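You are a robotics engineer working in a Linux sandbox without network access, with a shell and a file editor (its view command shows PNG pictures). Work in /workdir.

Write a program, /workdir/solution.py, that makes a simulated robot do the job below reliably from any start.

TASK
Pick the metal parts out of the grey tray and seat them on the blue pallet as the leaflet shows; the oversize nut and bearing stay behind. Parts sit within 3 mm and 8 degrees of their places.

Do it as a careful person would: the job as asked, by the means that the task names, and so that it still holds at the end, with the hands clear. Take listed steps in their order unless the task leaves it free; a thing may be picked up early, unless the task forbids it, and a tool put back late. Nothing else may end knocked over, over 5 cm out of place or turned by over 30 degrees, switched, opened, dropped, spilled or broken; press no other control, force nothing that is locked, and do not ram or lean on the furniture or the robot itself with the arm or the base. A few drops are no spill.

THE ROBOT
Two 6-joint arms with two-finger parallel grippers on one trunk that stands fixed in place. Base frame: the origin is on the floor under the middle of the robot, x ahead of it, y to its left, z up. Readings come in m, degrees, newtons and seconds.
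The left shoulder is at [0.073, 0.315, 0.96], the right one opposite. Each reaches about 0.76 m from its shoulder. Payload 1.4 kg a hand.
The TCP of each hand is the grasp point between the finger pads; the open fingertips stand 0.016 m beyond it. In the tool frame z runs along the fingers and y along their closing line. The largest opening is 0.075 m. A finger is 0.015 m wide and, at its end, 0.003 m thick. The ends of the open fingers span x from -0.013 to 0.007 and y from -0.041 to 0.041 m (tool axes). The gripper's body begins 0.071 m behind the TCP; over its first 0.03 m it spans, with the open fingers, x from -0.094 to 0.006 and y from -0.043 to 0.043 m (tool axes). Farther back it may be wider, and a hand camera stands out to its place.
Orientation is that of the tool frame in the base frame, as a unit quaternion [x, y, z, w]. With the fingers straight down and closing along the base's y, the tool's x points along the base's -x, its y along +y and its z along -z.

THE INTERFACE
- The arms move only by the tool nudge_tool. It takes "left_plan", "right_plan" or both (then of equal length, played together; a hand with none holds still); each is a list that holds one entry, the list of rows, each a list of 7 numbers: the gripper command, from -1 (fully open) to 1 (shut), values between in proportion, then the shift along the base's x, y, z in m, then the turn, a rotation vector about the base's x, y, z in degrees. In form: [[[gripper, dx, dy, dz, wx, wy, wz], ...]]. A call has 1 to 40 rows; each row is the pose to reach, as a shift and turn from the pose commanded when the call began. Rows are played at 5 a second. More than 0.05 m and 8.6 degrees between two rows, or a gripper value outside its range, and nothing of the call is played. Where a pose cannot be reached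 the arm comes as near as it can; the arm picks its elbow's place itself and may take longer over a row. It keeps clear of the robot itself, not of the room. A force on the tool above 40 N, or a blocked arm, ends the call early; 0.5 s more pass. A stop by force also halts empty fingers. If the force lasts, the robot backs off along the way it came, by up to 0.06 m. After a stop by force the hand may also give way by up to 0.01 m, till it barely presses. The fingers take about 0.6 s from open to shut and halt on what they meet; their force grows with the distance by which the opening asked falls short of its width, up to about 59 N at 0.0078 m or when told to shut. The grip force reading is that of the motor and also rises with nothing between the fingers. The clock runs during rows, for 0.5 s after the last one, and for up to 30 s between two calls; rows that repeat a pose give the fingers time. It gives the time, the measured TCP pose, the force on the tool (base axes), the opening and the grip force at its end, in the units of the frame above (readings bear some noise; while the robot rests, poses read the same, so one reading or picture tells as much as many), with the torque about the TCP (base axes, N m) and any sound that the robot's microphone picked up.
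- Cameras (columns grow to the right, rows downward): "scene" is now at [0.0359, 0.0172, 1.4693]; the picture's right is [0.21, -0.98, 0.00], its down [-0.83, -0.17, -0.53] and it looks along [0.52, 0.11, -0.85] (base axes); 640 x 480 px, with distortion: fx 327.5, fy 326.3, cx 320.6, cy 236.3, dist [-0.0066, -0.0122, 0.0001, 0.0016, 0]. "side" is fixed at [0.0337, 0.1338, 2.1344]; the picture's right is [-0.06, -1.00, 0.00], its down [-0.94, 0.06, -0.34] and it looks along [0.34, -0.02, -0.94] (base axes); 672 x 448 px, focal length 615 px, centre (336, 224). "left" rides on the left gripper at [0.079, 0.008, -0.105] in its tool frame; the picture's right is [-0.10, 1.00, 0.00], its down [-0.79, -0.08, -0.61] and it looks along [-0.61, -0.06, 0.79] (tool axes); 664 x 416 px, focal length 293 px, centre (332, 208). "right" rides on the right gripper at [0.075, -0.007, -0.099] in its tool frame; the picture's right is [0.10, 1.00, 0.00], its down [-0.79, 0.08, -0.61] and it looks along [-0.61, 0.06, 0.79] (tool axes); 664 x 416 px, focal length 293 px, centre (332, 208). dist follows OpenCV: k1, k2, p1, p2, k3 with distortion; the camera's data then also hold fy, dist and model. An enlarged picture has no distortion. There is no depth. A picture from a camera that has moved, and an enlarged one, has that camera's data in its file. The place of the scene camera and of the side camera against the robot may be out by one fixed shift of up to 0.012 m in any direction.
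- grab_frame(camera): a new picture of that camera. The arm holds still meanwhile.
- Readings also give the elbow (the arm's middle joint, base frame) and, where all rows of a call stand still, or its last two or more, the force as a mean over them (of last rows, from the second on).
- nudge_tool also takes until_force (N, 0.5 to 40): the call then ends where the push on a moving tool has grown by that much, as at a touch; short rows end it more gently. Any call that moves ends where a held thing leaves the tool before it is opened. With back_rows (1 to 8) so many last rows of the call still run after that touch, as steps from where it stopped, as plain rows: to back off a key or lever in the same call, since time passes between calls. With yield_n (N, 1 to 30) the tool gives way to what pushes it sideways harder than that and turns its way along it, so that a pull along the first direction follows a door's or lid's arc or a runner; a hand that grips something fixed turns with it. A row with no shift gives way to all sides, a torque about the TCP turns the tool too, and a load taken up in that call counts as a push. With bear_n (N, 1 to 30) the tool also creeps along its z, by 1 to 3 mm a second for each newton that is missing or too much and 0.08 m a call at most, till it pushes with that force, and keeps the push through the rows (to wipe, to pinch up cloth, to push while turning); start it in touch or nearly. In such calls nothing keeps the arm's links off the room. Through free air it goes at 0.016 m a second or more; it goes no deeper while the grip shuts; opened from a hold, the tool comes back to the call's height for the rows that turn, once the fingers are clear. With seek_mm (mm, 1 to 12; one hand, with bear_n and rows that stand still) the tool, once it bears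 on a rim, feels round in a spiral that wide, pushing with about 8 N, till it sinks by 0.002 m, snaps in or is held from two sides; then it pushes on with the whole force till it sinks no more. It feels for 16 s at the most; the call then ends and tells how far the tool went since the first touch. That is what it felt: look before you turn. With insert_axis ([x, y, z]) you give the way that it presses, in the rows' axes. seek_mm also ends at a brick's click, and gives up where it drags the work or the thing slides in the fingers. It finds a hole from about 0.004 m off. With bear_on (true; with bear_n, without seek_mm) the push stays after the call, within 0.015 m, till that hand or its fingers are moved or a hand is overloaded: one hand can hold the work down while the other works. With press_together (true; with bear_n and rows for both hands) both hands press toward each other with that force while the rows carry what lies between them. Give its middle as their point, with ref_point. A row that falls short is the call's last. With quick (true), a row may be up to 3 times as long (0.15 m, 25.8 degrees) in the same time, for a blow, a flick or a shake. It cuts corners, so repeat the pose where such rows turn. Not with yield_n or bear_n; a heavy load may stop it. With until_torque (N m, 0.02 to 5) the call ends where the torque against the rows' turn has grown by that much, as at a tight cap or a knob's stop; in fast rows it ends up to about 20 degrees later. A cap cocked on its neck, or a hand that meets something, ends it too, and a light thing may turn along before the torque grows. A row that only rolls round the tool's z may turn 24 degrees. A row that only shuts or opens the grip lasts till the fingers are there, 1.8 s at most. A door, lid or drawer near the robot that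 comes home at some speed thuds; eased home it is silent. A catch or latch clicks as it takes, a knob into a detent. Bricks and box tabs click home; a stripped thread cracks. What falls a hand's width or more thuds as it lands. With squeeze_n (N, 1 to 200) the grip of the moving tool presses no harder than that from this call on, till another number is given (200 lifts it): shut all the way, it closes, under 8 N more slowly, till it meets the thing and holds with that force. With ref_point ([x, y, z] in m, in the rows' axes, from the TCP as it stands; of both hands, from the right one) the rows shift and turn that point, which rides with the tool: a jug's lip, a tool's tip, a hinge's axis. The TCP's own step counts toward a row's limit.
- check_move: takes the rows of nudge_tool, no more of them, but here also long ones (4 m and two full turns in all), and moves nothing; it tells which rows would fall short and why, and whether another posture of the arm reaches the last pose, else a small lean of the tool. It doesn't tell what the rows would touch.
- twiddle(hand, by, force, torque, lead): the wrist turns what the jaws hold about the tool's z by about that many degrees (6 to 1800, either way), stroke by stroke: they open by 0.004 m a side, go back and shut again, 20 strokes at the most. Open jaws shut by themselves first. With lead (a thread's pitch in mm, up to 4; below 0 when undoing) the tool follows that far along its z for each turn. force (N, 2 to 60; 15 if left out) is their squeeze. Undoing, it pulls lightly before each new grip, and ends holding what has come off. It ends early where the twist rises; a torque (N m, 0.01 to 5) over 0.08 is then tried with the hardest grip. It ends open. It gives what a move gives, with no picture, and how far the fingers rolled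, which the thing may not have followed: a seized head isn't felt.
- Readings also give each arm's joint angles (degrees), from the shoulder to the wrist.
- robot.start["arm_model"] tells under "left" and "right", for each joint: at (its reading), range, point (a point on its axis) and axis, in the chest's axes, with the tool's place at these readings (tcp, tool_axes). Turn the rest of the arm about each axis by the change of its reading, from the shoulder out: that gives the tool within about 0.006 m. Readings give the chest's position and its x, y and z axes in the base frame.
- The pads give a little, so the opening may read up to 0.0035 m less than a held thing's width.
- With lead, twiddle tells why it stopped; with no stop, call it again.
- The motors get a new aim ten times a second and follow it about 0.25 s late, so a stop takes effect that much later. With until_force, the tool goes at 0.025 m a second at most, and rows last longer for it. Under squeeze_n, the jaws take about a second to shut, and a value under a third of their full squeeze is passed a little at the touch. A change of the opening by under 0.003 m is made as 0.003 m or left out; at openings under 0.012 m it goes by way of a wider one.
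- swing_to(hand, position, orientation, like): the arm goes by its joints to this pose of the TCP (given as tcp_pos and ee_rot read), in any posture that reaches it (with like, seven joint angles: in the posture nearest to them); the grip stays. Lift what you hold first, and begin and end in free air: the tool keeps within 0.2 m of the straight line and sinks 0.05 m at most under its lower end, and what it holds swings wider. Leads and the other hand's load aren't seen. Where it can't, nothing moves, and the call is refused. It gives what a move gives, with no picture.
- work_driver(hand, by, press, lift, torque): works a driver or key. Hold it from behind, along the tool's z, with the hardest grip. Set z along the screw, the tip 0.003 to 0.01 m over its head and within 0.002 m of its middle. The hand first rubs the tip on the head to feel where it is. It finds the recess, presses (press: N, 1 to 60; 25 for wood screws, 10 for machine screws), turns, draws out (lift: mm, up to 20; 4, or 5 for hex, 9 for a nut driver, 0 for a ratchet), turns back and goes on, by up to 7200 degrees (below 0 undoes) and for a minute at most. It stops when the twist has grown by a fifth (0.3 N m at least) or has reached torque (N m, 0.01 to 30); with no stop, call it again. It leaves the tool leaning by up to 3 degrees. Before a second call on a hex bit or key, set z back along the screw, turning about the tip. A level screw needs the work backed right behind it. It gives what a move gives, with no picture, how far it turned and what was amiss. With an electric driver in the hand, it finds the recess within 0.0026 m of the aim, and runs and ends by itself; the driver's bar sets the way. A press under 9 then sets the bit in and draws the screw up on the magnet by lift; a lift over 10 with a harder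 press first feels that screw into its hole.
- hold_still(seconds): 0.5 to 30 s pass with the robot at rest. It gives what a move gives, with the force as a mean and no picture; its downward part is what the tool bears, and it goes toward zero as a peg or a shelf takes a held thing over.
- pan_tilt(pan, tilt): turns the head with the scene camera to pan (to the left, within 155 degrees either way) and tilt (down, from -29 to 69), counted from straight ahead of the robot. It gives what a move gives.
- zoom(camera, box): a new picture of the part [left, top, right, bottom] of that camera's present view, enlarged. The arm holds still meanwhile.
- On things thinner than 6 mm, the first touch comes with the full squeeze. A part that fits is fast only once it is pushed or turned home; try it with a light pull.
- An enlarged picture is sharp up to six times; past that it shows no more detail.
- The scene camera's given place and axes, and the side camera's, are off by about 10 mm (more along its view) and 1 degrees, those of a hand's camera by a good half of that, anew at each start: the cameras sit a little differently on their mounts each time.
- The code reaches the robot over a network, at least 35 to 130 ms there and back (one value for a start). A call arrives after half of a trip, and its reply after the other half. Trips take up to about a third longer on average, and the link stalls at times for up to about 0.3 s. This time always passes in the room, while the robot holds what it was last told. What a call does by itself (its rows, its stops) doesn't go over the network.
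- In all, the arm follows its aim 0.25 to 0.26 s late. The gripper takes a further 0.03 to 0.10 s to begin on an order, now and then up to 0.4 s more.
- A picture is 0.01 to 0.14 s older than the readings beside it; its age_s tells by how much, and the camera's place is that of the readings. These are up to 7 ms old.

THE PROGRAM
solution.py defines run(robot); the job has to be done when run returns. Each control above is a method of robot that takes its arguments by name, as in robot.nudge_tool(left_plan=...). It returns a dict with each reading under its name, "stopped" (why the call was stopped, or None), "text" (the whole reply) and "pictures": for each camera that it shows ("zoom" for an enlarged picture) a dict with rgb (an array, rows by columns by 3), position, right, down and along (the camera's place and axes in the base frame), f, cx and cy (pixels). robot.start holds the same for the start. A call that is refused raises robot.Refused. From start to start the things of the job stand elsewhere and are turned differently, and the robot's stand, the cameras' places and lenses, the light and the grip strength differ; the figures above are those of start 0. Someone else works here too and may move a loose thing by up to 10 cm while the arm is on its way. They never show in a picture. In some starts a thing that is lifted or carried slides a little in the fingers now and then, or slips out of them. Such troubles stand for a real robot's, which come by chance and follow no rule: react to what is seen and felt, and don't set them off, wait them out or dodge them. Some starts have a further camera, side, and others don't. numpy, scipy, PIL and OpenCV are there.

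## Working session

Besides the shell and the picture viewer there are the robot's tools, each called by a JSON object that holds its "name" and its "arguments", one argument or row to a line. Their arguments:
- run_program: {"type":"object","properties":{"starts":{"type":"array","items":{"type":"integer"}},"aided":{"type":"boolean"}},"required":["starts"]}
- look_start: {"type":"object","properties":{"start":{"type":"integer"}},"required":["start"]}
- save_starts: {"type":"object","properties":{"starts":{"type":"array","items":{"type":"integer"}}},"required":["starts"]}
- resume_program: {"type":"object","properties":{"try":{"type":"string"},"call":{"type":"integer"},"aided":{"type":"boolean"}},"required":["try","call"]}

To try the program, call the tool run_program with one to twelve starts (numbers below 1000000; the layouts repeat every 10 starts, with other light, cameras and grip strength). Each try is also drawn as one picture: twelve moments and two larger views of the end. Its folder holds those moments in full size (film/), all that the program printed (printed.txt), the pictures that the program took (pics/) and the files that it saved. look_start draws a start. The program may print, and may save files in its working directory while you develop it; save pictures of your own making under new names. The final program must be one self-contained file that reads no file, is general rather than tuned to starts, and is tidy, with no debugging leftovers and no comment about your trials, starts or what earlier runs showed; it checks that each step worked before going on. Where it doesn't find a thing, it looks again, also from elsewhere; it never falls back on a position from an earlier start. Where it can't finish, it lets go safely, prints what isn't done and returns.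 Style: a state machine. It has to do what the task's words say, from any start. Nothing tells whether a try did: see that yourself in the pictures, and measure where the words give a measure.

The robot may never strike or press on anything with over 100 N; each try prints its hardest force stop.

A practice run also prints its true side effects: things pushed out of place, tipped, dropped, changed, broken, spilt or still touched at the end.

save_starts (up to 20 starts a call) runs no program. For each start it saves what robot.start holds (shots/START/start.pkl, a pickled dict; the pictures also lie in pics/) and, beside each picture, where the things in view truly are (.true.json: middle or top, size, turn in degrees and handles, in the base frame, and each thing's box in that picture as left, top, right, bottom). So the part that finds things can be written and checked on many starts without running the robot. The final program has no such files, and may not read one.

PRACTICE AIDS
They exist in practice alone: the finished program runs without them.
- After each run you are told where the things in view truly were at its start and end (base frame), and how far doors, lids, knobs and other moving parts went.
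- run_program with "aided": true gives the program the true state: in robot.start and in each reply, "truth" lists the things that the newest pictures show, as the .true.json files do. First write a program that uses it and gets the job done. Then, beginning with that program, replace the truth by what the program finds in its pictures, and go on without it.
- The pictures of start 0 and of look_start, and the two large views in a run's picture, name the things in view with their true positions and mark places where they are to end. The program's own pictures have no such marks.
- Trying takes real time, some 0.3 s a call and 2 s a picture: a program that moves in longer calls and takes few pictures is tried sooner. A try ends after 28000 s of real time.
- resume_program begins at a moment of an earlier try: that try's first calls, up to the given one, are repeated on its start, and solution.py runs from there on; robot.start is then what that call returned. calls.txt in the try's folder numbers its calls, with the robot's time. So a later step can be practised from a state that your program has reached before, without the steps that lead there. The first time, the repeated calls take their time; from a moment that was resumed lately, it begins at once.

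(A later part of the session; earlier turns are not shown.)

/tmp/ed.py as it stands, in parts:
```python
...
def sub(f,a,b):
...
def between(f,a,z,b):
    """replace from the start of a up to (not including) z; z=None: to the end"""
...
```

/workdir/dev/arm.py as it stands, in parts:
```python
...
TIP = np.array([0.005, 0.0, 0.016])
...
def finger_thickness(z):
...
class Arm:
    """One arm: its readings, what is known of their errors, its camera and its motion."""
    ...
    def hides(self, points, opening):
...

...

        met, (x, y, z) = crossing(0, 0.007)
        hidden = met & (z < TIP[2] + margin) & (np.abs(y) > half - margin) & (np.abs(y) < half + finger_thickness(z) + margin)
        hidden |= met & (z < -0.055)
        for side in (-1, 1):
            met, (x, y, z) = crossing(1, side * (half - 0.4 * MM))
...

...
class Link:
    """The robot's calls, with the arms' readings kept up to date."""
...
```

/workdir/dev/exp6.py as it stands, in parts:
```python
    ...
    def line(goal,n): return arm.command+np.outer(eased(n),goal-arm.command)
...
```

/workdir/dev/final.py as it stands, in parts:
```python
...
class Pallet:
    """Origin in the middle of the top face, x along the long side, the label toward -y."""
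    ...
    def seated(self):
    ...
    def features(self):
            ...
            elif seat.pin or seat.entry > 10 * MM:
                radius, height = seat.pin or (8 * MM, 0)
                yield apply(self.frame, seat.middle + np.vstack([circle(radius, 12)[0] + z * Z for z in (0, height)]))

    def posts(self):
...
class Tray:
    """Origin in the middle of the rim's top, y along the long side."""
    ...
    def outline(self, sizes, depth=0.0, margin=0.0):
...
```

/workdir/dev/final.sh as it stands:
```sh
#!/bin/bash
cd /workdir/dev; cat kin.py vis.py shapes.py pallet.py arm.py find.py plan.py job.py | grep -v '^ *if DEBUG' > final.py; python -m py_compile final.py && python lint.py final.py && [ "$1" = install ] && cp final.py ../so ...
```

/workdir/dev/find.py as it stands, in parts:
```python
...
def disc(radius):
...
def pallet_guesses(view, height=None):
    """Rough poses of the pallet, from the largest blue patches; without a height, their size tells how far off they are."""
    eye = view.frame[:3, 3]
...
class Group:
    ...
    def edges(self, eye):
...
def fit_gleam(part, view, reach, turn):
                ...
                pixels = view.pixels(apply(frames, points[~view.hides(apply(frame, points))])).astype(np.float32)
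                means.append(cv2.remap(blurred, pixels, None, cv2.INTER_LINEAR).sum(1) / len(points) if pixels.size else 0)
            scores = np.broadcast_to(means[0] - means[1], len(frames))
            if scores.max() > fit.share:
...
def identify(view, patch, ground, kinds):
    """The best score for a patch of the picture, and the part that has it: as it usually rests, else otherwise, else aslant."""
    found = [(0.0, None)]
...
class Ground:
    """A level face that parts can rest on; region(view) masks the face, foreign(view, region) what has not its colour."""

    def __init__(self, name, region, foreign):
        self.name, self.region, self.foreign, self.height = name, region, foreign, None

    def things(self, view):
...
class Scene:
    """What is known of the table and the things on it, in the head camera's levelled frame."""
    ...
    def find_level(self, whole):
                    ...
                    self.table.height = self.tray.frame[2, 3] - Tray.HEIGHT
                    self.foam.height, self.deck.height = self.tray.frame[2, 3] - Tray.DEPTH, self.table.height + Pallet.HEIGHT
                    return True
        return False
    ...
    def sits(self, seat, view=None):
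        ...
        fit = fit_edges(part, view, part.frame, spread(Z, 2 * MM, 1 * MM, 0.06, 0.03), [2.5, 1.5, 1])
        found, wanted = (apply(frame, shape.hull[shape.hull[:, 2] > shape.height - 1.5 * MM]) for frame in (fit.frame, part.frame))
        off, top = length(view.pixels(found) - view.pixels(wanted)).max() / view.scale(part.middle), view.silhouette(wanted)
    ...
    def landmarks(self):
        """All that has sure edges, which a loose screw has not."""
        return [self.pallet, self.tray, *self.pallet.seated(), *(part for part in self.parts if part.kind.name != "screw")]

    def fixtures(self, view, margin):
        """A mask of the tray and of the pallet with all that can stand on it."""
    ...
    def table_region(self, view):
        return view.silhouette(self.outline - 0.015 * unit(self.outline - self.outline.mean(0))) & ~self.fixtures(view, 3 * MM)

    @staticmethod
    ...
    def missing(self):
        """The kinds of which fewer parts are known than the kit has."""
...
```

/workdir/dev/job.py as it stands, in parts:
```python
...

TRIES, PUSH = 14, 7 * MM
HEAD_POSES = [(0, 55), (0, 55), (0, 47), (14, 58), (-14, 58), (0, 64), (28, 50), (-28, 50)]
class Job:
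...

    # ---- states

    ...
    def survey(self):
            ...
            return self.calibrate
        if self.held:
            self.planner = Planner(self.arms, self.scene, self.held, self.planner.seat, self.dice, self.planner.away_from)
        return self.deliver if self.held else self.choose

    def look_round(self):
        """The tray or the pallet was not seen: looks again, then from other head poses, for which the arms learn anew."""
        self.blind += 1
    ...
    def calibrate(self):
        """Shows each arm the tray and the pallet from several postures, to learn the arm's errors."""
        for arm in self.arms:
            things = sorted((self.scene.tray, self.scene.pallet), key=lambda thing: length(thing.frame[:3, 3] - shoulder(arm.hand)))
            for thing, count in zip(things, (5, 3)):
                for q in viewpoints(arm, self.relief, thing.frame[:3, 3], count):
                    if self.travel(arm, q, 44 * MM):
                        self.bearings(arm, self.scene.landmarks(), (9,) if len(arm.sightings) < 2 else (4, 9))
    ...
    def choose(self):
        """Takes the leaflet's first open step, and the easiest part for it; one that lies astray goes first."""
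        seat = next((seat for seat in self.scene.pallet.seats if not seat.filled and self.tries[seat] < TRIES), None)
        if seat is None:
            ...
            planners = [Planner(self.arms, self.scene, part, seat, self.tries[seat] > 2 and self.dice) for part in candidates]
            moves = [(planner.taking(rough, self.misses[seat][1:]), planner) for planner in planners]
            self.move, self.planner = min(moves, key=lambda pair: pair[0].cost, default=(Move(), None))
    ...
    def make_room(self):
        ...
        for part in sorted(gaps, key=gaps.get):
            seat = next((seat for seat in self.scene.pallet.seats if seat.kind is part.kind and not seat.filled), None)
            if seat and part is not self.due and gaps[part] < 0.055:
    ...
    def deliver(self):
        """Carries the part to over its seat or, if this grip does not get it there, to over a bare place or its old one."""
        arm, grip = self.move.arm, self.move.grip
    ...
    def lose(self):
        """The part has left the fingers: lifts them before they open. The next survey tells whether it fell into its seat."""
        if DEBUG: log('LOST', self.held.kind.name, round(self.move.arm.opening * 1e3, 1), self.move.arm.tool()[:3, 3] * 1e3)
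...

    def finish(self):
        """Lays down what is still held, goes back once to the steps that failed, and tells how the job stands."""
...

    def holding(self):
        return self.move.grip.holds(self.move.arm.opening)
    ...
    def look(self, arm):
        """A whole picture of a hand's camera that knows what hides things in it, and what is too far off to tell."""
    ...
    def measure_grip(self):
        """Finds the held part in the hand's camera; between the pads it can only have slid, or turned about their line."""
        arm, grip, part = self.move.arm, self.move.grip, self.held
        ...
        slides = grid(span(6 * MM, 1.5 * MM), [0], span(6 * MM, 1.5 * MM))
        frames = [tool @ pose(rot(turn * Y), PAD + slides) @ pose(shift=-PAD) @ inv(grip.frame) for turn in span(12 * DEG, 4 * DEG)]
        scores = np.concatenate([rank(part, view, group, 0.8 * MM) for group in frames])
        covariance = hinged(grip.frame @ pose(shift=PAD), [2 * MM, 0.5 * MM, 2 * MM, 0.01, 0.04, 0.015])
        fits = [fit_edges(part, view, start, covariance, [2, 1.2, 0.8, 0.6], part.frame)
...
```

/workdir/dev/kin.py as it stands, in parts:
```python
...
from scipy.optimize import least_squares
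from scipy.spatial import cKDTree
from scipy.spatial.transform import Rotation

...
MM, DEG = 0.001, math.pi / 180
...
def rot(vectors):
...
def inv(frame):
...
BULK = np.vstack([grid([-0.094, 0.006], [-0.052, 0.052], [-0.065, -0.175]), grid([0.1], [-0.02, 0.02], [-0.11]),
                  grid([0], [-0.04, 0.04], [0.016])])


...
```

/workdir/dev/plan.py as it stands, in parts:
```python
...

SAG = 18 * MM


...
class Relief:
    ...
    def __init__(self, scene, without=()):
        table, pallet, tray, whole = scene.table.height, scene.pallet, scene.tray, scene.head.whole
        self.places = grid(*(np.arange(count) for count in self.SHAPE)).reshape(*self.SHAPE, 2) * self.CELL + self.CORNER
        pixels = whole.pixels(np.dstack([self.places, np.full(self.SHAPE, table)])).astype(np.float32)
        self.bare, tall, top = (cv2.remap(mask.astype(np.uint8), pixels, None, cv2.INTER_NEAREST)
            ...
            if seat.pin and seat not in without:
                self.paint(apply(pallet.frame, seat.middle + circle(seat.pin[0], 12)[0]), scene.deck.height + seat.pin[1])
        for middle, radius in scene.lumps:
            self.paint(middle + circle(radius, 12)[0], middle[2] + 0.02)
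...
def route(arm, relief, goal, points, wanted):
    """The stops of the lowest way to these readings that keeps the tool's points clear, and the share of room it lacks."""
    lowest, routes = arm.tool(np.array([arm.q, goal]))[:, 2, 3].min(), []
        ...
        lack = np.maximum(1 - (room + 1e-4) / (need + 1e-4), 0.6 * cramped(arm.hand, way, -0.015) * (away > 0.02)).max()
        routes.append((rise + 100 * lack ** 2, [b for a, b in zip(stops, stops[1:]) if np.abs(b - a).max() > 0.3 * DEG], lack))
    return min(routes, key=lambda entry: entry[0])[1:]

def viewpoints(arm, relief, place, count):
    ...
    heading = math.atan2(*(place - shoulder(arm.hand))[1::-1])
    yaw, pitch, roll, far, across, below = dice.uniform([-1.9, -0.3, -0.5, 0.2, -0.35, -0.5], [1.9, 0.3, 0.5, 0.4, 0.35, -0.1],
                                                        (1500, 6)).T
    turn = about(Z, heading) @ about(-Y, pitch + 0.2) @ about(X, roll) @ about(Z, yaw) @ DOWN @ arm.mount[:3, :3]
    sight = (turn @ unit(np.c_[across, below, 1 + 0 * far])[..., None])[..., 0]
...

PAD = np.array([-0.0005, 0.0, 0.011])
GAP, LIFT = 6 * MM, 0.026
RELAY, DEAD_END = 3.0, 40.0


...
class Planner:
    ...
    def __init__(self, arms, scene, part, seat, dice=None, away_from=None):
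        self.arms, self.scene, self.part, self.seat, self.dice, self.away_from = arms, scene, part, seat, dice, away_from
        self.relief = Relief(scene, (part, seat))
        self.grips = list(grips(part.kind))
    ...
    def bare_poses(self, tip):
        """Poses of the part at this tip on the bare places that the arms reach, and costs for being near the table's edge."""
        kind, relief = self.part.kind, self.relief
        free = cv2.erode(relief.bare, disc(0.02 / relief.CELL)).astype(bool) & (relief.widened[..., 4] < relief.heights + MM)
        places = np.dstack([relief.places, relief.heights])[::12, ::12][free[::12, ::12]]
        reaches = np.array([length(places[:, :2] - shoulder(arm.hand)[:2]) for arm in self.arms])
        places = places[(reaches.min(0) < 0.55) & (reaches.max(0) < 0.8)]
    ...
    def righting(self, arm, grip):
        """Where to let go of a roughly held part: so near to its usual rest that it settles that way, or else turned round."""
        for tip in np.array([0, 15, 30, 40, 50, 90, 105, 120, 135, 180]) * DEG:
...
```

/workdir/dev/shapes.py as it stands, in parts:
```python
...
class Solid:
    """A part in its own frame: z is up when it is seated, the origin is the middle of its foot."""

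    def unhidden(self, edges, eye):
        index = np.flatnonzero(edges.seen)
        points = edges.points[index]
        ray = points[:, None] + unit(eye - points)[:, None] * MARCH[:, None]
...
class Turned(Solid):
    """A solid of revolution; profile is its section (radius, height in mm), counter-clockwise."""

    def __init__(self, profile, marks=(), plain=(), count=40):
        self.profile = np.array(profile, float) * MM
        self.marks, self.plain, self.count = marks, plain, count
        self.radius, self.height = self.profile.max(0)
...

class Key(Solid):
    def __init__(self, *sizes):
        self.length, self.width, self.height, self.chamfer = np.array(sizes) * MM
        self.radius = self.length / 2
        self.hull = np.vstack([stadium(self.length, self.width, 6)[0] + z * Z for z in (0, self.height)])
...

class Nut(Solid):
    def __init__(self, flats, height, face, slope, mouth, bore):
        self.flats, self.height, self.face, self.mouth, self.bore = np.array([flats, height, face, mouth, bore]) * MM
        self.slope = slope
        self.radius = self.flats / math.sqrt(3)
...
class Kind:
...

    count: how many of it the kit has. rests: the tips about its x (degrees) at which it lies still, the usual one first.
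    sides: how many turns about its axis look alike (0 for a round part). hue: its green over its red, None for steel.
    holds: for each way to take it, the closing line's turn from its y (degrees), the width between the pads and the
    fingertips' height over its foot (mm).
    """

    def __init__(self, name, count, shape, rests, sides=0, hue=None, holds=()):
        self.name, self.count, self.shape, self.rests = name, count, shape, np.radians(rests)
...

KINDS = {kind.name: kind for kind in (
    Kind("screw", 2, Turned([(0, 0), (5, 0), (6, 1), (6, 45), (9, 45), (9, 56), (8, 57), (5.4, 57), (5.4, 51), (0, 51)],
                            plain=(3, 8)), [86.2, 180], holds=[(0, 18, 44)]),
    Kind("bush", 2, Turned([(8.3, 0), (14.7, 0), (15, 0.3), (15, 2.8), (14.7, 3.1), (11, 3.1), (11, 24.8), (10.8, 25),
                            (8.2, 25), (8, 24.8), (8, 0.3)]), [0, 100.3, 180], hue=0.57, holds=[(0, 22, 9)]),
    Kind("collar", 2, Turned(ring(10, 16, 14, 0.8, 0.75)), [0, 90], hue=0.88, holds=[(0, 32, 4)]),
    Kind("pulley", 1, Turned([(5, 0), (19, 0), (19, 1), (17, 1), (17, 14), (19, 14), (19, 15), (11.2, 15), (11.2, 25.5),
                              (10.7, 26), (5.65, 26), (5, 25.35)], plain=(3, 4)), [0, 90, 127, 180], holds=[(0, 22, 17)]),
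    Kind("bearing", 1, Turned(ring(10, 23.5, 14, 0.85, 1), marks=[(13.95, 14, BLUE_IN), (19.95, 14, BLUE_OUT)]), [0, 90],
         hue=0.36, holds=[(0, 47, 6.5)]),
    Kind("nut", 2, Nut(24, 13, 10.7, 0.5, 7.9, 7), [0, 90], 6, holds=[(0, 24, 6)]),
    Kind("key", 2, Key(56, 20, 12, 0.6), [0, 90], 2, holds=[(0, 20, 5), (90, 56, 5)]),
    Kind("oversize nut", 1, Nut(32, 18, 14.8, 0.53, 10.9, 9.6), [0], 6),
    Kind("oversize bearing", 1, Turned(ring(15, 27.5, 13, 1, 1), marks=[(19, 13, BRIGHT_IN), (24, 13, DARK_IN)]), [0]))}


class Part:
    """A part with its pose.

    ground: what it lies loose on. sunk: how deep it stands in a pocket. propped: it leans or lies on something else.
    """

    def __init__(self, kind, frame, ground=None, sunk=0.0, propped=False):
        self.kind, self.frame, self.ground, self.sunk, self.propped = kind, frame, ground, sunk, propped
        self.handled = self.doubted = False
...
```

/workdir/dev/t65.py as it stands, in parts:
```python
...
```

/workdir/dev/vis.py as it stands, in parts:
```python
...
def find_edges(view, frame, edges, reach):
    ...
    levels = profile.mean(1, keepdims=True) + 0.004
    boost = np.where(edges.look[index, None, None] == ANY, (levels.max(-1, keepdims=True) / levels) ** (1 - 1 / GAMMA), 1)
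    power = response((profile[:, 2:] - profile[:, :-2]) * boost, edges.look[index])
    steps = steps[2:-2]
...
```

```bash
cd /workdir/dev; cat > /tmp/e.py <<'EOF'
from ed import *
sub('kin.py','from scipy.spatial import cKDTree\n','')
sub('vis.py','''    boost = np.where(edges.look[index, None, None] == ANY, (levels.max(-1, keepdims=True) / levels) ** (1 - 1 / GAMMA), 1)
''','''    balance = (levels.max(-1, keepdims=True) / levels) ** (1 - 1 / GAMMA)
    boost = np.where(edges.look[index, None, None] == ANY, balance, 1)
''')
between('shapes.py','    count: how many of it','    """\n\n    def __init__(self, name','''    count: how many of it the kit has.
    rests: the tips about its x (degrees) at which it lies still, the usual one first.
    sides: how many turns about its axis look alike (0 for a round part).
    hue: its green over its red, None for steel.
    holds: for each way to take it, the closing line's turn from its y (degrees), the width between the pads and the
    fingertips' height over its foot (mm).
''')
between('shapes.py','KINDS = {','class Part:','''KINDS = {kind.name: kind for kind in (
    Kind("screw", 2,
         Turned([(0, 0), (5, 0), (6, 1), (6, 45), (9, 45), (9, 56), (8, 57), (5.4, 57), (5.4, 51), (0, 51)],
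                plain=(3, 8)),
         rests=[86.2, 180], holds=[(0, 18, 44)]),
    Kind("bush", 2,
         Turned([(8.3, 0), (14.7, 0), (15, 0.3), (15, 2.8), (14.7, 3.1), (11, 3.1), (11, 24.8), (10.8, 25), (8.2, 25),
                 (8, 24.8), (8, 0.3)]),
         rests=[0, 100.3, 180], hue=0.57, holds=[(0, 22, 9)]),
    Kind("collar", 2, Turned(ring(10, 16, 14, 0.8, 0.75)), rests=[0, 90], hue=0.88, holds=[(0, 32, 4)]),
    Kind("pulley", 1,
         Turned([(5, 0), (19, 0), (19, 1), (17, 1), (17, 14), (19, 14), (19, 15), (11.2, 15), (11.2, 25.5), (10.7, 26),
                 (5.65, 26), (5, 25.35)], plain=(3, 4)),
         rests=[0, 90, 127, 180], holds=[(0, 22, 17)]),
    Kind("bearing", 1, Turned(ring(10, 23.5, 14, 0.85, 1), marks=[(13.95, 14, BLUE_IN), (19.95, 14, BLUE_OUT)]),
         rests=[0, 90], hue=0.36, holds=[(0, 47, 6.5)]),
    Kind("nut", 2, Nut(24, 13, 10.7, 0.5, 7.9, 7), rests=[0, 90], sides=6, holds=[(0, 24, 6)]),
    Kind("key", 2, Key(56, 20, 12, 0.6), rests=[0, 90], sides=2, holds=[(0, 20, 5), (90, 56, 5)]),
    Kind("oversize nut", 1, Nut(32, 18, 14.8, 0.53, 10.9, 9.6), rests=[0], sides=6),
    Kind("oversize bearing", 1, Turned(ring(15, 27.5, 13, 1, 1), marks=[(19, 13, BRIGHT_IN), (24, 13, DARK_IN)]),
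         rests=[0]))}


''')
sub('shapes.py','''    """A solid of revolution; profile is its section (radius, height in mm), counter-clockwise."""
''','''    """A solid of revolution; profile is its section (radius, height in mm), counter-clockwise.

    marks: circles of colour on it (radius, height, look). plain: the corners of the profile that show no edge.
    """
''')
sub('shapes.py','''class Key(Solid):
''','''class Key(Solid):
    """A bar with round ends; sizes are its length, width, height and chamfer in mm."""

''')
sub('shapes.py','''class Nut(Solid):
''','''class Nut(Solid):
    """A hexagon nut, sized in mm; face, mouth and bore are radii, and slope is that of its corners' chamfer."""

''')
sub('shapes.py','''    """A part in its own frame: z is up when it is seated, the origin is the middle of its foot."""

    def unhidden(self, edges, eye):
''','''    """A part in its own frame: z is up when it is seated, the origin is the middle of its foot."""

    def unhidden(self, edges, eye):
        """These edges, without the points that the part itself hides from eye."""
''')
sub('arm.py','''        hidden = met & (z < TIP[2] + margin) & (np.abs(y) > half - margin) & (np.abs(y) < half + finger_thickness(z) + margin)
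        hidden |= met & (z < -0.055)
''','''        finger = (z < TIP[2] + margin) & (np.abs(y) > half - margin) & (np.abs(y) < half + finger_thickness(z) + margin)
        hidden = met & (finger | (z < -0.055))
''')
sub('find.py','"""Rough poses of the pallet, from the largest blue patches; without a height, their size tells how far off they are."""','"""Rough poses of the pallet, from the largest blue patches; without a height, their size tells their distance."""')
sub('find.py','''                means.append(cv2.remap(blurred, pixels, None, cv2.INTER_LINEAR).sum(1) / len(points) if pixels.size else 0)
''','''                total = cv2.remap(blurred, pixels, None, cv2.INTER_LINEAR).sum(1) if pixels.size else 0
                means.append(total / max(len(points), 1))
''')
sub('find.py','"""The best score for a patch of the picture, and the part that has it: as it usually rests, else otherwise, else aslant."""','"""The best score for a patch, and the part that has it: as it usually rests, else otherwise, else aslant."""')
sub('find.py','"""A level face that parts can rest on; region(view) masks the face, foreign(view, region) what has not its colour."""','"""A level face that parts can rest on; region(view) masks it, foreign(view, region) what has not its colour."""')
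sub('find.py','''                    self.foam.height, self.deck.height = self.tray.frame[2, 3] - Tray.DEPTH, self.table.height + Pallet.HEIGHT
''','''                    self.foam.height = self.tray.frame[2, 3] - Tray.DEPTH
                    self.deck.height = self.table.height + Pallet.HEIGHT
''')
between('find.py','        found, wanted = (apply(frame, shape.hull','        if DEBUG','''        crown = shape.hull[shape.hull[:, 2] > shape.height - 1.5 * MM]
        found, wanted = apply(fit.frame, crown), apply(part.frame, crown)
        off = length(view.pixels(found) - view.pixels(wanted)).max() / view.scale(part.middle)
        top = view.silhouette(wanted)
''')
sub('find.py','''        return [self.pallet, self.tray, *self.pallet.seated(), *(part for part in self.parts if part.kind.name != "screw")]
''','''        loose = [part for part in self.parts if part.kind.name != "screw"]
        return [self.pallet, self.tray, *self.pallet.seated(), *loose]
''')
sub('find.py','''        return view.silhouette(self.outline - 0.015 * unit(self.outline - self.outline.mean(0))) & ~self.fixtures(view, 3 * MM)
''','''        inland = self.outline - 0.015 * unit(self.outline - self.outline.mean(0))
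        return view.silhouette(inland) & ~self.fixtures(view, 3 * MM)
''')
sub('plan.py','''        self.places = grid(*(np.arange(count) for count in self.SHAPE)).reshape(*self.SHAPE, 2) * self.CELL + self.CORNER
''','''        self.places = np.dstack(np.indices(self.SHAPE)) * self.CELL + self.CORNER
''')
sub('plan.py','''                self.paint(apply(pallet.frame, seat.middle + circle(seat.pin[0], 12)[0]), scene.deck.height + seat.pin[1])
''','''                radius, height = seat.pin
                self.paint(apply(pallet.frame, seat.middle + circle(radius, 12)[0]), scene.deck.height + height)
''')
sub('plan.py','"""The stops of the lowest way to these readings that keeps the tool\'s points clear, and the share of room it lacks."""','"""The stops of the lowest way to these readings that keeps the tool\'s points clear, and how much room it lacks."""')
sub('plan.py','''        routes.append((rise + 100 * lack ** 2, [b for a, b in zip(stops, stops[1:]) if np.abs(b - a).max() > 0.3 * DEG], lack))
''','''        stops = [b for a, b in zip(stops, stops[1:]) if np.abs(b - a).max() > 0.3 * DEG]
        routes.append((rise + 100 * lack ** 2, stops, lack))
''')
between('plan.py','    yaw, pitch, roll, far, across, below','    turn = about','''    bounds = np.array([(-1.9, 1.9), (-0.3, 0.3), (-0.5, 0.5), (0.2, 0.4), (-0.35, 0.35), (-0.5, -0.1)])
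    yaw, pitch, roll, far, across, below = dice.uniform(*bounds.T, (1500, 6)).T
''')
sub('plan.py','''        self.arms, self.scene, self.part, self.seat, self.dice, self.away_from = arms, scene, part, seat, dice, away_from
''','''        self.arms, self.scene, self.part, self.seat = arms, scene, part, seat
        self.dice, self.away_from = dice, away_from
''')
sub('plan.py','"""Poses of the part at this tip on the bare places that the arms reach, and costs for being near the table\'s edge."""','"""Poses of the part at this tip on bare places within reach, and costs for being near the table\'s edge."""')
sub('plan.py','''        free = cv2.erode(relief.bare, disc(0.02 / relief.CELL)).astype(bool) & (relief.widened[..., 4] < relief.heights + MM)
''','''        free = cv2.erode(relief.bare, disc(0.02 / relief.CELL)).astype(bool)
        free &= relief.widened[..., 4] < relief.heights + MM
''')
sub('plan.py','"""Where to let go of a roughly held part: so near to its usual rest that it settles that way, or else turned round."""','"""Where to let go of a roughly held part: so that it settles as it usually rests, or else turned round."""')
sub('plan.py','''RELAY, DEAD_END = 3.0, 40.0
''','''RELAY, DEAD_END = 3.0, 40.0  # the cost of laying a part down on its way, and of a way that leads nowhere
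''')
sub('plan.py','''GAP, LIFT = 6 * MM, 0.026
''','''GAP, LIFT = 6 * MM, 0.026  # the room on each side of a part for the open fingers, and the straight rise from a grip
''')
sub('plan.py','''PAD = np.array([-0.0005, 0.0, 0.011])
''','''PAD = np.array([-0.0005, 0.0, 0.011])  # where the pads bear, in the tool's frame
''')
sub('plan.py','''SAG = 18 * MM
''','''SAG = 18 * MM  # how far a moving tool may hang below its way
''')
# the job
between('job.py','TRIES, PUSH =','    # ---- states','''TRIES, FAULTS = 14, 10  # how often a seat is tried, and how often a state may break off
PUSH = 7 * MM  # how far below its seat a part is commanded, so that the soft joints press it home
HEAD_POSES = [(0, 55), (0, 55), (0, 47), (14, 58), (-14, 58), (0, 64), (28, 50), (-28, 50)]


class Job:
    """The state machine: each state is a method that returns the next one, or None at the end.

    It begins with prepare, survey and calibrate. A part then goes through survey, choose, take, deliver, line_up,
    insert and back_off; where one grip cannot bring it to its seat, set_down lays it where a better one can.
    Whatever goes wrong leads back to survey, which also checks every seat that should be filled.
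    """

    def __init__(self, robot):
        self.link = Link(robot)
        self.arms, self.head, self.scene = self.link.arms, self.link.head, Scene(self.link.head)
        self.relief = self.planner = self.move = self.due = self.held = self.origin = self.goal = None
        self.tries, self.misses = collections.Counter(), collections.defaultdict(list)
        self.deliveries = self.blind = self.faults = 0
        self.searched = self.second_round = False
        self.sought, self.dice = set(), np.random.default_rng(0)

    def run(self):
        state = self.prepare
        while state:
            if DEBUG: log(state.__name__)
            try:
                state = state()
            except (self.link.robot.Refused, ArithmeticError, LookupError, ValueError, cv2.error) as fault:
                if DEBUG: log('FAULT', _tb.format_exc())
                print(f"The state '{state.__name__}' broke off: {fault}")
                state = self.recover
        left = ", ".join(seat.kind.name for seat in self.open_seats())
        print(f"Not seated: {left}." if left else "All twelve parts are seated.")

''')
sub('job.py','''        if self.held:
            self.planner = Planner(self.arms, self.scene, self.held, self.planner.seat, self.dice, self.planner.away_from)
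        return self.deliver if self.held else self.choose
''','''        if not self.held:
            return self.choose
        self.planner = Planner(self.arms, self.scene, self.held, self.planner.seat, self.dice, self.planner.away_from)
        return self.deliver
''')
sub('job.py','"""The tray or the pallet was not seen: looks again, then from other head poses, for which the arms learn anew."""','"""The tray or the pallet was not seen: looks again, then from other head poses, where the arms learn anew."""')
between('job.py','            things = sorted((self.scene.tray','                    if self.travel','''            places = [self.scene.tray.frame[:3, 3], self.scene.pallet.frame[:3, 3]]
            for place, count in zip(sorted(places, key=lambda place: length(place - shoulder(arm.hand))), (5, 3)):
                for q in viewpoints(arm, self.relief, place, count):
''')
between('job.py','        seat = next((seat for seat in self.scene.pallet.seats if not seat.filled and self.tries','            moves = [','''        seat = next((seat for seat in self.open_seats() if self.tries[seat] < TRIES), None)
        if seat is None:
            return self.finish
        parts = [part for part in self.scene.parts if part.kind is seat.kind]
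        if seat.kind in self.scene.missing() and not self.searched and not (parts and seat in self.sought):
            self.sought.add(seat)
            return self.search
        self.tries[seat] += 1
        dice = self.dice if self.tries[seat] > 2 else None
        astray = [part for part in parts if part.ground is not self.scene.foam or part.handled]
        untouched = [part for part in parts if part not in astray]
        for candidates, rough in itertools.product((astray, untouched), (False, True)):
            planners = [Planner(self.arms, self.scene, part, seat, dice) for part in candidates]
''')
sub('job.py',"seat = next((seat for seat in self.scene.pallet.seats if seat.kind is part.kind and not seat.filled), None)","seat = next((seat for seat in self.open_seats() if seat.kind is part.kind), None)")
sub('job.py','"""Carries the part to over its seat or, if this grip does not get it there, to over a bare place or its old one."""','"""Carries the part to its seat or, if this grip does not get it there, to a bare place or its old one."""')
sub('job.py','"""The part has left the fingers: lifts them before they open. The next survey tells whether it fell into its seat."""','"""The part has left the fingers: lifts them before they open. The survey tells if it fell into its seat."""')
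sub('job.py','"""Finds the held part in the hand\'s camera; between the pads it can only have slid, or turned about their line."""','"""Finds the held part in the hand\'s camera; it can only have slid on the pads, or turned about their line."""')
sub('job.py','''        frames = [tool @ pose(rot(turn * Y), PAD + slides) @ pose(shift=-PAD) @ inv(grip.frame) for turn in span(12 * DEG, 4 * DEG)]
''','''        frames = [tool @ pose(rot(turn * Y), PAD + slides) @ pose(shift=-PAD) @ inv(grip.frame)
                  for turn in span(12 * DEG, 4 * DEG)]
''')
between('job.py','    def finish(self):','    def holding(','''    def recover(self):
        """A state broke off: looks at everything anew or, after too many such faults, only lets go."""
        self.faults += 1
        if self.faults < FAULTS:
            return self.survey
        return self.let_go if self.held and self.faults < FAULTS + 3 else None

    def finish(self):
        """Lays down what is still held, and goes back once to the steps that failed."""
        if self.held:
            self.deliveries = max(self.deliveries, 3)
            return self.deliver
        if self.second_round or self.blind >= len(HEAD_POSES) or not self.open_seats():
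            return None
        self.second_round, self.tries = True, collections.Counter(dict.fromkeys(self.open_seats(), TRIES // 2))
        return self.survey

    # ---- steps that states share

    def open_seats(self):
        return [seat for seat in self.scene.pallet.seats if not seat.filled]

''')
EOF
PYTHONPATH=. python /tmp/e.py; ./final.sh; grep -n "^[A-Z_, ]* = " kin.py vis.py shapes.py arm.py | cut -c1-170
```

```text
undefined []
unused []
unused attrs set()
long []
2178 final.py
kin.py:18:MM, DEG = 0.001, math.pi / 180
kin.py:19:X, Y, Z = np.eye(3)
kin.py:109:SIDE = {"left": -1.0, "right": 1.0}
kin.py:110:DOWN = np.diag([-1.0, 1.0, -1.0])
kin.py:111:UPPER, FORE, FORE_SKEW = 0.264, math.hypot(0.245, 0.06), math.atan2(0.06, 0.245)
kin.py:112:WRIST, HAND, CRANK = 0.074, 0.1663, 0.044
kin.py:113:LOW = np.array([-148, -88, 2, -88, 2, -118]) * DEG
kin.py:114:HIGH = np.array([75, 118, 175, 88, 178, 118]) * DEG
kin.py:115:BULK = np.vstack([grid([-0.094, 0.006], [-0.052, 0.052], [-0.065, -0.175]), grid([0.1], [-0.02, 0.02], [-0.11]),
vis.py:4:GAMMA = 2.2
vis.py:5:ANY, BRIGHT_IN, DARK_IN, BLUE_IN, BLUE_OUT = range(5)
shapes.py:4:MARCH = np.cumsum(np.linspace(0.3, 3.2, 34)) * MM
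shapes.py:173:KINDS = {kind.name: kind for kind in (
arm.py:4:TIP = np.array([0.005, 0.0, 0.016])
arm.py:5:FULL_OPENING = 0.075
arm.py:6:PARK = np.array([-52, 2, 92, 80, 90, 0]) * DEG
arm.py:7:FRICTION = np.array([0.28, 0.74, 0.48, 0.42, 0.36, 0.3]) * DEG
arm.py:8:PLAY = np.array([0.05, 0.1, 0.1, 0.1, 0.1, 0.1]) * DEG
arm.py:9:ERROR_SPREAD = np.repeat([0.04, 0.02, 0.025, 0.02, 0.012], [6, 4, 3, 2, 3])
```

```bash
cd /workdir/dev; cat > /tmp/e.py <<'EOF'
from ed import *
sub('kin.py','math.atan2(0.06, 0.245)\n','math.atan2(0.06, 0.245)  # the arm\'s links\n')
sub('kin.py','LOW = np.array([-148, -88, 2, -88, 2, -118]) * DEG\n','LOW = np.array([-148, -88, 2, -88, 2, -118]) * DEG  # the joints\' limits\n')
sub('kin.py','grid([0], [-0.04, 0.04], [0.016])])\n','grid([0], [-0.04, 0.04], [0.016])])  # the hand\'s outermost points, in the tool\'s frame\n')
sub('vis.py','BLUE_OUT = range(5)\n','BLUE_OUT = range(5)  # an edge\'s look: what is on its inner or outer side\n')
sub('shapes.py','34)) * MM\n','34)) * MM  # the steps along a line of sight\n')
sub('arm.py','TIP = np.array([0.005, 0.0, 0.016])\n','TIP = np.array([0.005, 0.0, 0.016])  # the fingertips\' corner that the hand\'s camera sees, in the tool\'s frame\n')
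sub('arm.py','0.36, 0.3]) * DEG\n','0.36, 0.3]) * DEG  # how far each joint trails its command\n')
sub('arm.py','0.1, 0.1]) * DEG\n','0.1, 0.1]) * DEG  # the least change that counts as a motion\n')
sub('arm.py','[6, 4, 3, 2, 3])\n','[6, 4, 3, 2, 3])  # see Arm.adopt\n')
EOF
PYTHONPATH=. python /tmp/e.py; ./final.sh install; export OMP_NUM_THREADS=1; python t52.py 024_start53; python t65.py 028_start83 200 2>&1 | tail -12 | cut -c1-900; cat judge.py; ls ../runs/028_start84/film | head -30
```

```text
undefined []
unused []
unused attrs set()
long []
2178 final.py
True 14
[array([ 0.822, -0.459,  0.75 ]), array([0.259, 0.021, 0.75 ])]
screw False 8.4 1.6s; screw True 0.5 0.7s; aside 9.2 [ 0.312 -0.412  0.762] 1.2s
bush False 0.6 2.4s; bush True 0.5 1.0s; aside 4.3 [ 0.576 -0.224  0.756] 0.8s
collar False 1.2 0.2s; collar True 2.7 0.7s; aside 5.1 [ 0.6   -0.248  0.756] 0.6s
pulley False 1.8 0.8s; pulley True 0.0 0.7s; aside 4.4 [0.456 0.088 0.82 ] 0.8s
nut False 2.6 0.7s; nut True 2.3 0.8s; aside 5.9 [ 0.552 -0.224  0.756] 0.7s
key False 7.3 1.0s; key True 1.5 0.6s; aside 7.3 [ 0.288 -0.224  0.756] 1.7s
imports 97
replay 114
13 prepare 137 137 0.4s | 21 survey 185 194 10.0s | 60 calibrate 193 210 33.3s | 63 survey 198 223 2.1s | 63 choose 234 238 2.7s | 69 take 234 238 2.4s | 70 deliver 234 238 0.1s | 73 set_down 234 238 2.2s | 76 back_off 242 242 0.1s | 83 survey 236 251 2.1s | 83 choose 252 252 1.6s | 89 take 252 252 2.4s | 93 deliver 252 252 0.2s | 98 line_up 252 252 1.9s | 100 insert 252 252 0.0s | 103 back_off 221 252 0.1s | 108 survey 230 252 2.1s | 108 choose 230 252 1.3s | 115 take 230 252 2.5s | 118 deliver 230 252 0.2s | 121 set_down 230 252 1.4s | 124 back_off 247 252 0.1s | 130 survey 248 252 2.3s | 130 choose 248 252 1.7s | 138 take 248 252 2.1s | 141 deliver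 248 252 0.2s | 146 line_up 248 252 2.6s | 151 insert 248 252 0.1s | 154 back_off 248 252 0.2s | 160 survey 249 252 2.1s | 160 choose 267 266 1.1s | 167 take 267 266 2.6s | 171 deliver 267 266 0.4s | 176 line_up 267 266 1.9s | 178 insert 267
import pickle,sys,glob,numpy as np
SEATS=[('screw',-96,54,.7755),('screw',-40,54,.7755),('bush',30,54,.7775),('bush',92,54,.7775),('collar',-96,0,.772),('collar',-40,0,.772),('pulley',26,0,.778),('ball bearing',92,2,.767),('steel nut',-98,-54,.7665),('steel nut',-46,-54,.7665),('key',18,-54,.767),('key',88,-54,.767)]
for f in sorted(glob.glob('/workdir/runs/%s/rec.pkl'%sys.argv[1])):
    R=pickle.load(open(f,'rb')); T=[l[2]['truth'] for l in R['log'] if l[2].get('truth') and l[0]=='grab_frame' and l[1]['camera']=='scene']
    if not T: continue
    first,last=T[0],T[-1]; P=[t for t in last if 'pallet' in t['name']]
    if not P: print(f,'no pallet'); continue
    P=P[0]; a=np.radians(P['yaw']+90+180); best=None
    for a in np.radians(P['yaw']+np.array([0,90,180,270])):
        Rm=np.array([[np.cos(a),-np.sin(a)],[np.sin(a),np.cos(a)]]); out=[]
        for n,x,y,z in SEATS:
            p=np.r_[P['centre'][:2]+Rm@[x/1e3,y/1e3],z]; c=[t for t in last if n in t['name']]
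            t=min(c,key=lambda t:np.linalg.norm(t['centre']-p)) if c else None
            out.append((n,np.linalg.norm(t['centre']-p)*1e3 if t else 999,t['tilt'] if t else 0,(t['centre'][2]-z)*1e3 if t else 0))
        s=sum(min(o[1],30) for o in out)
        if best is None or s<best[0]: best=(s,out)
    bad=['%s %.0fmm z%+.0f t%d'%(o[0],o[1],o[3],o[2]) for o in best[1] if o[1]>2.6 or min(o[2],180-o[2] if o[0] in('collar','ball bearing','steel nut','key') else 999)>5]
    moved=['%s moved %.0f'%(t['name'],np.linalg.norm(np.subtract(t['centre'],u['centre']))*1e3) for t in first for u in last if t['name']==u['name'] and any(w in t['name'] for w in('pallet','tray','oversize','leaflet')) and np.linalg.norm(np.subtract(t['centre'],u['centre']))>.003]
    print(f.split('/')[-2],'calls',len(R['log']),'OK' if not bad else 'BAD',bad,moved,open(f[:-7]+'printed.txt').read().strip().replace('\n',' ')[-130:])
00_0s.png
01_49s.png
02_195s.png
03_368s.png
04_574s.png
05_825s.png
06_1072s.png
07_1206s.png
08_1347s.png
09_1554s.png
10_1774s.png
11_1958s.png
```

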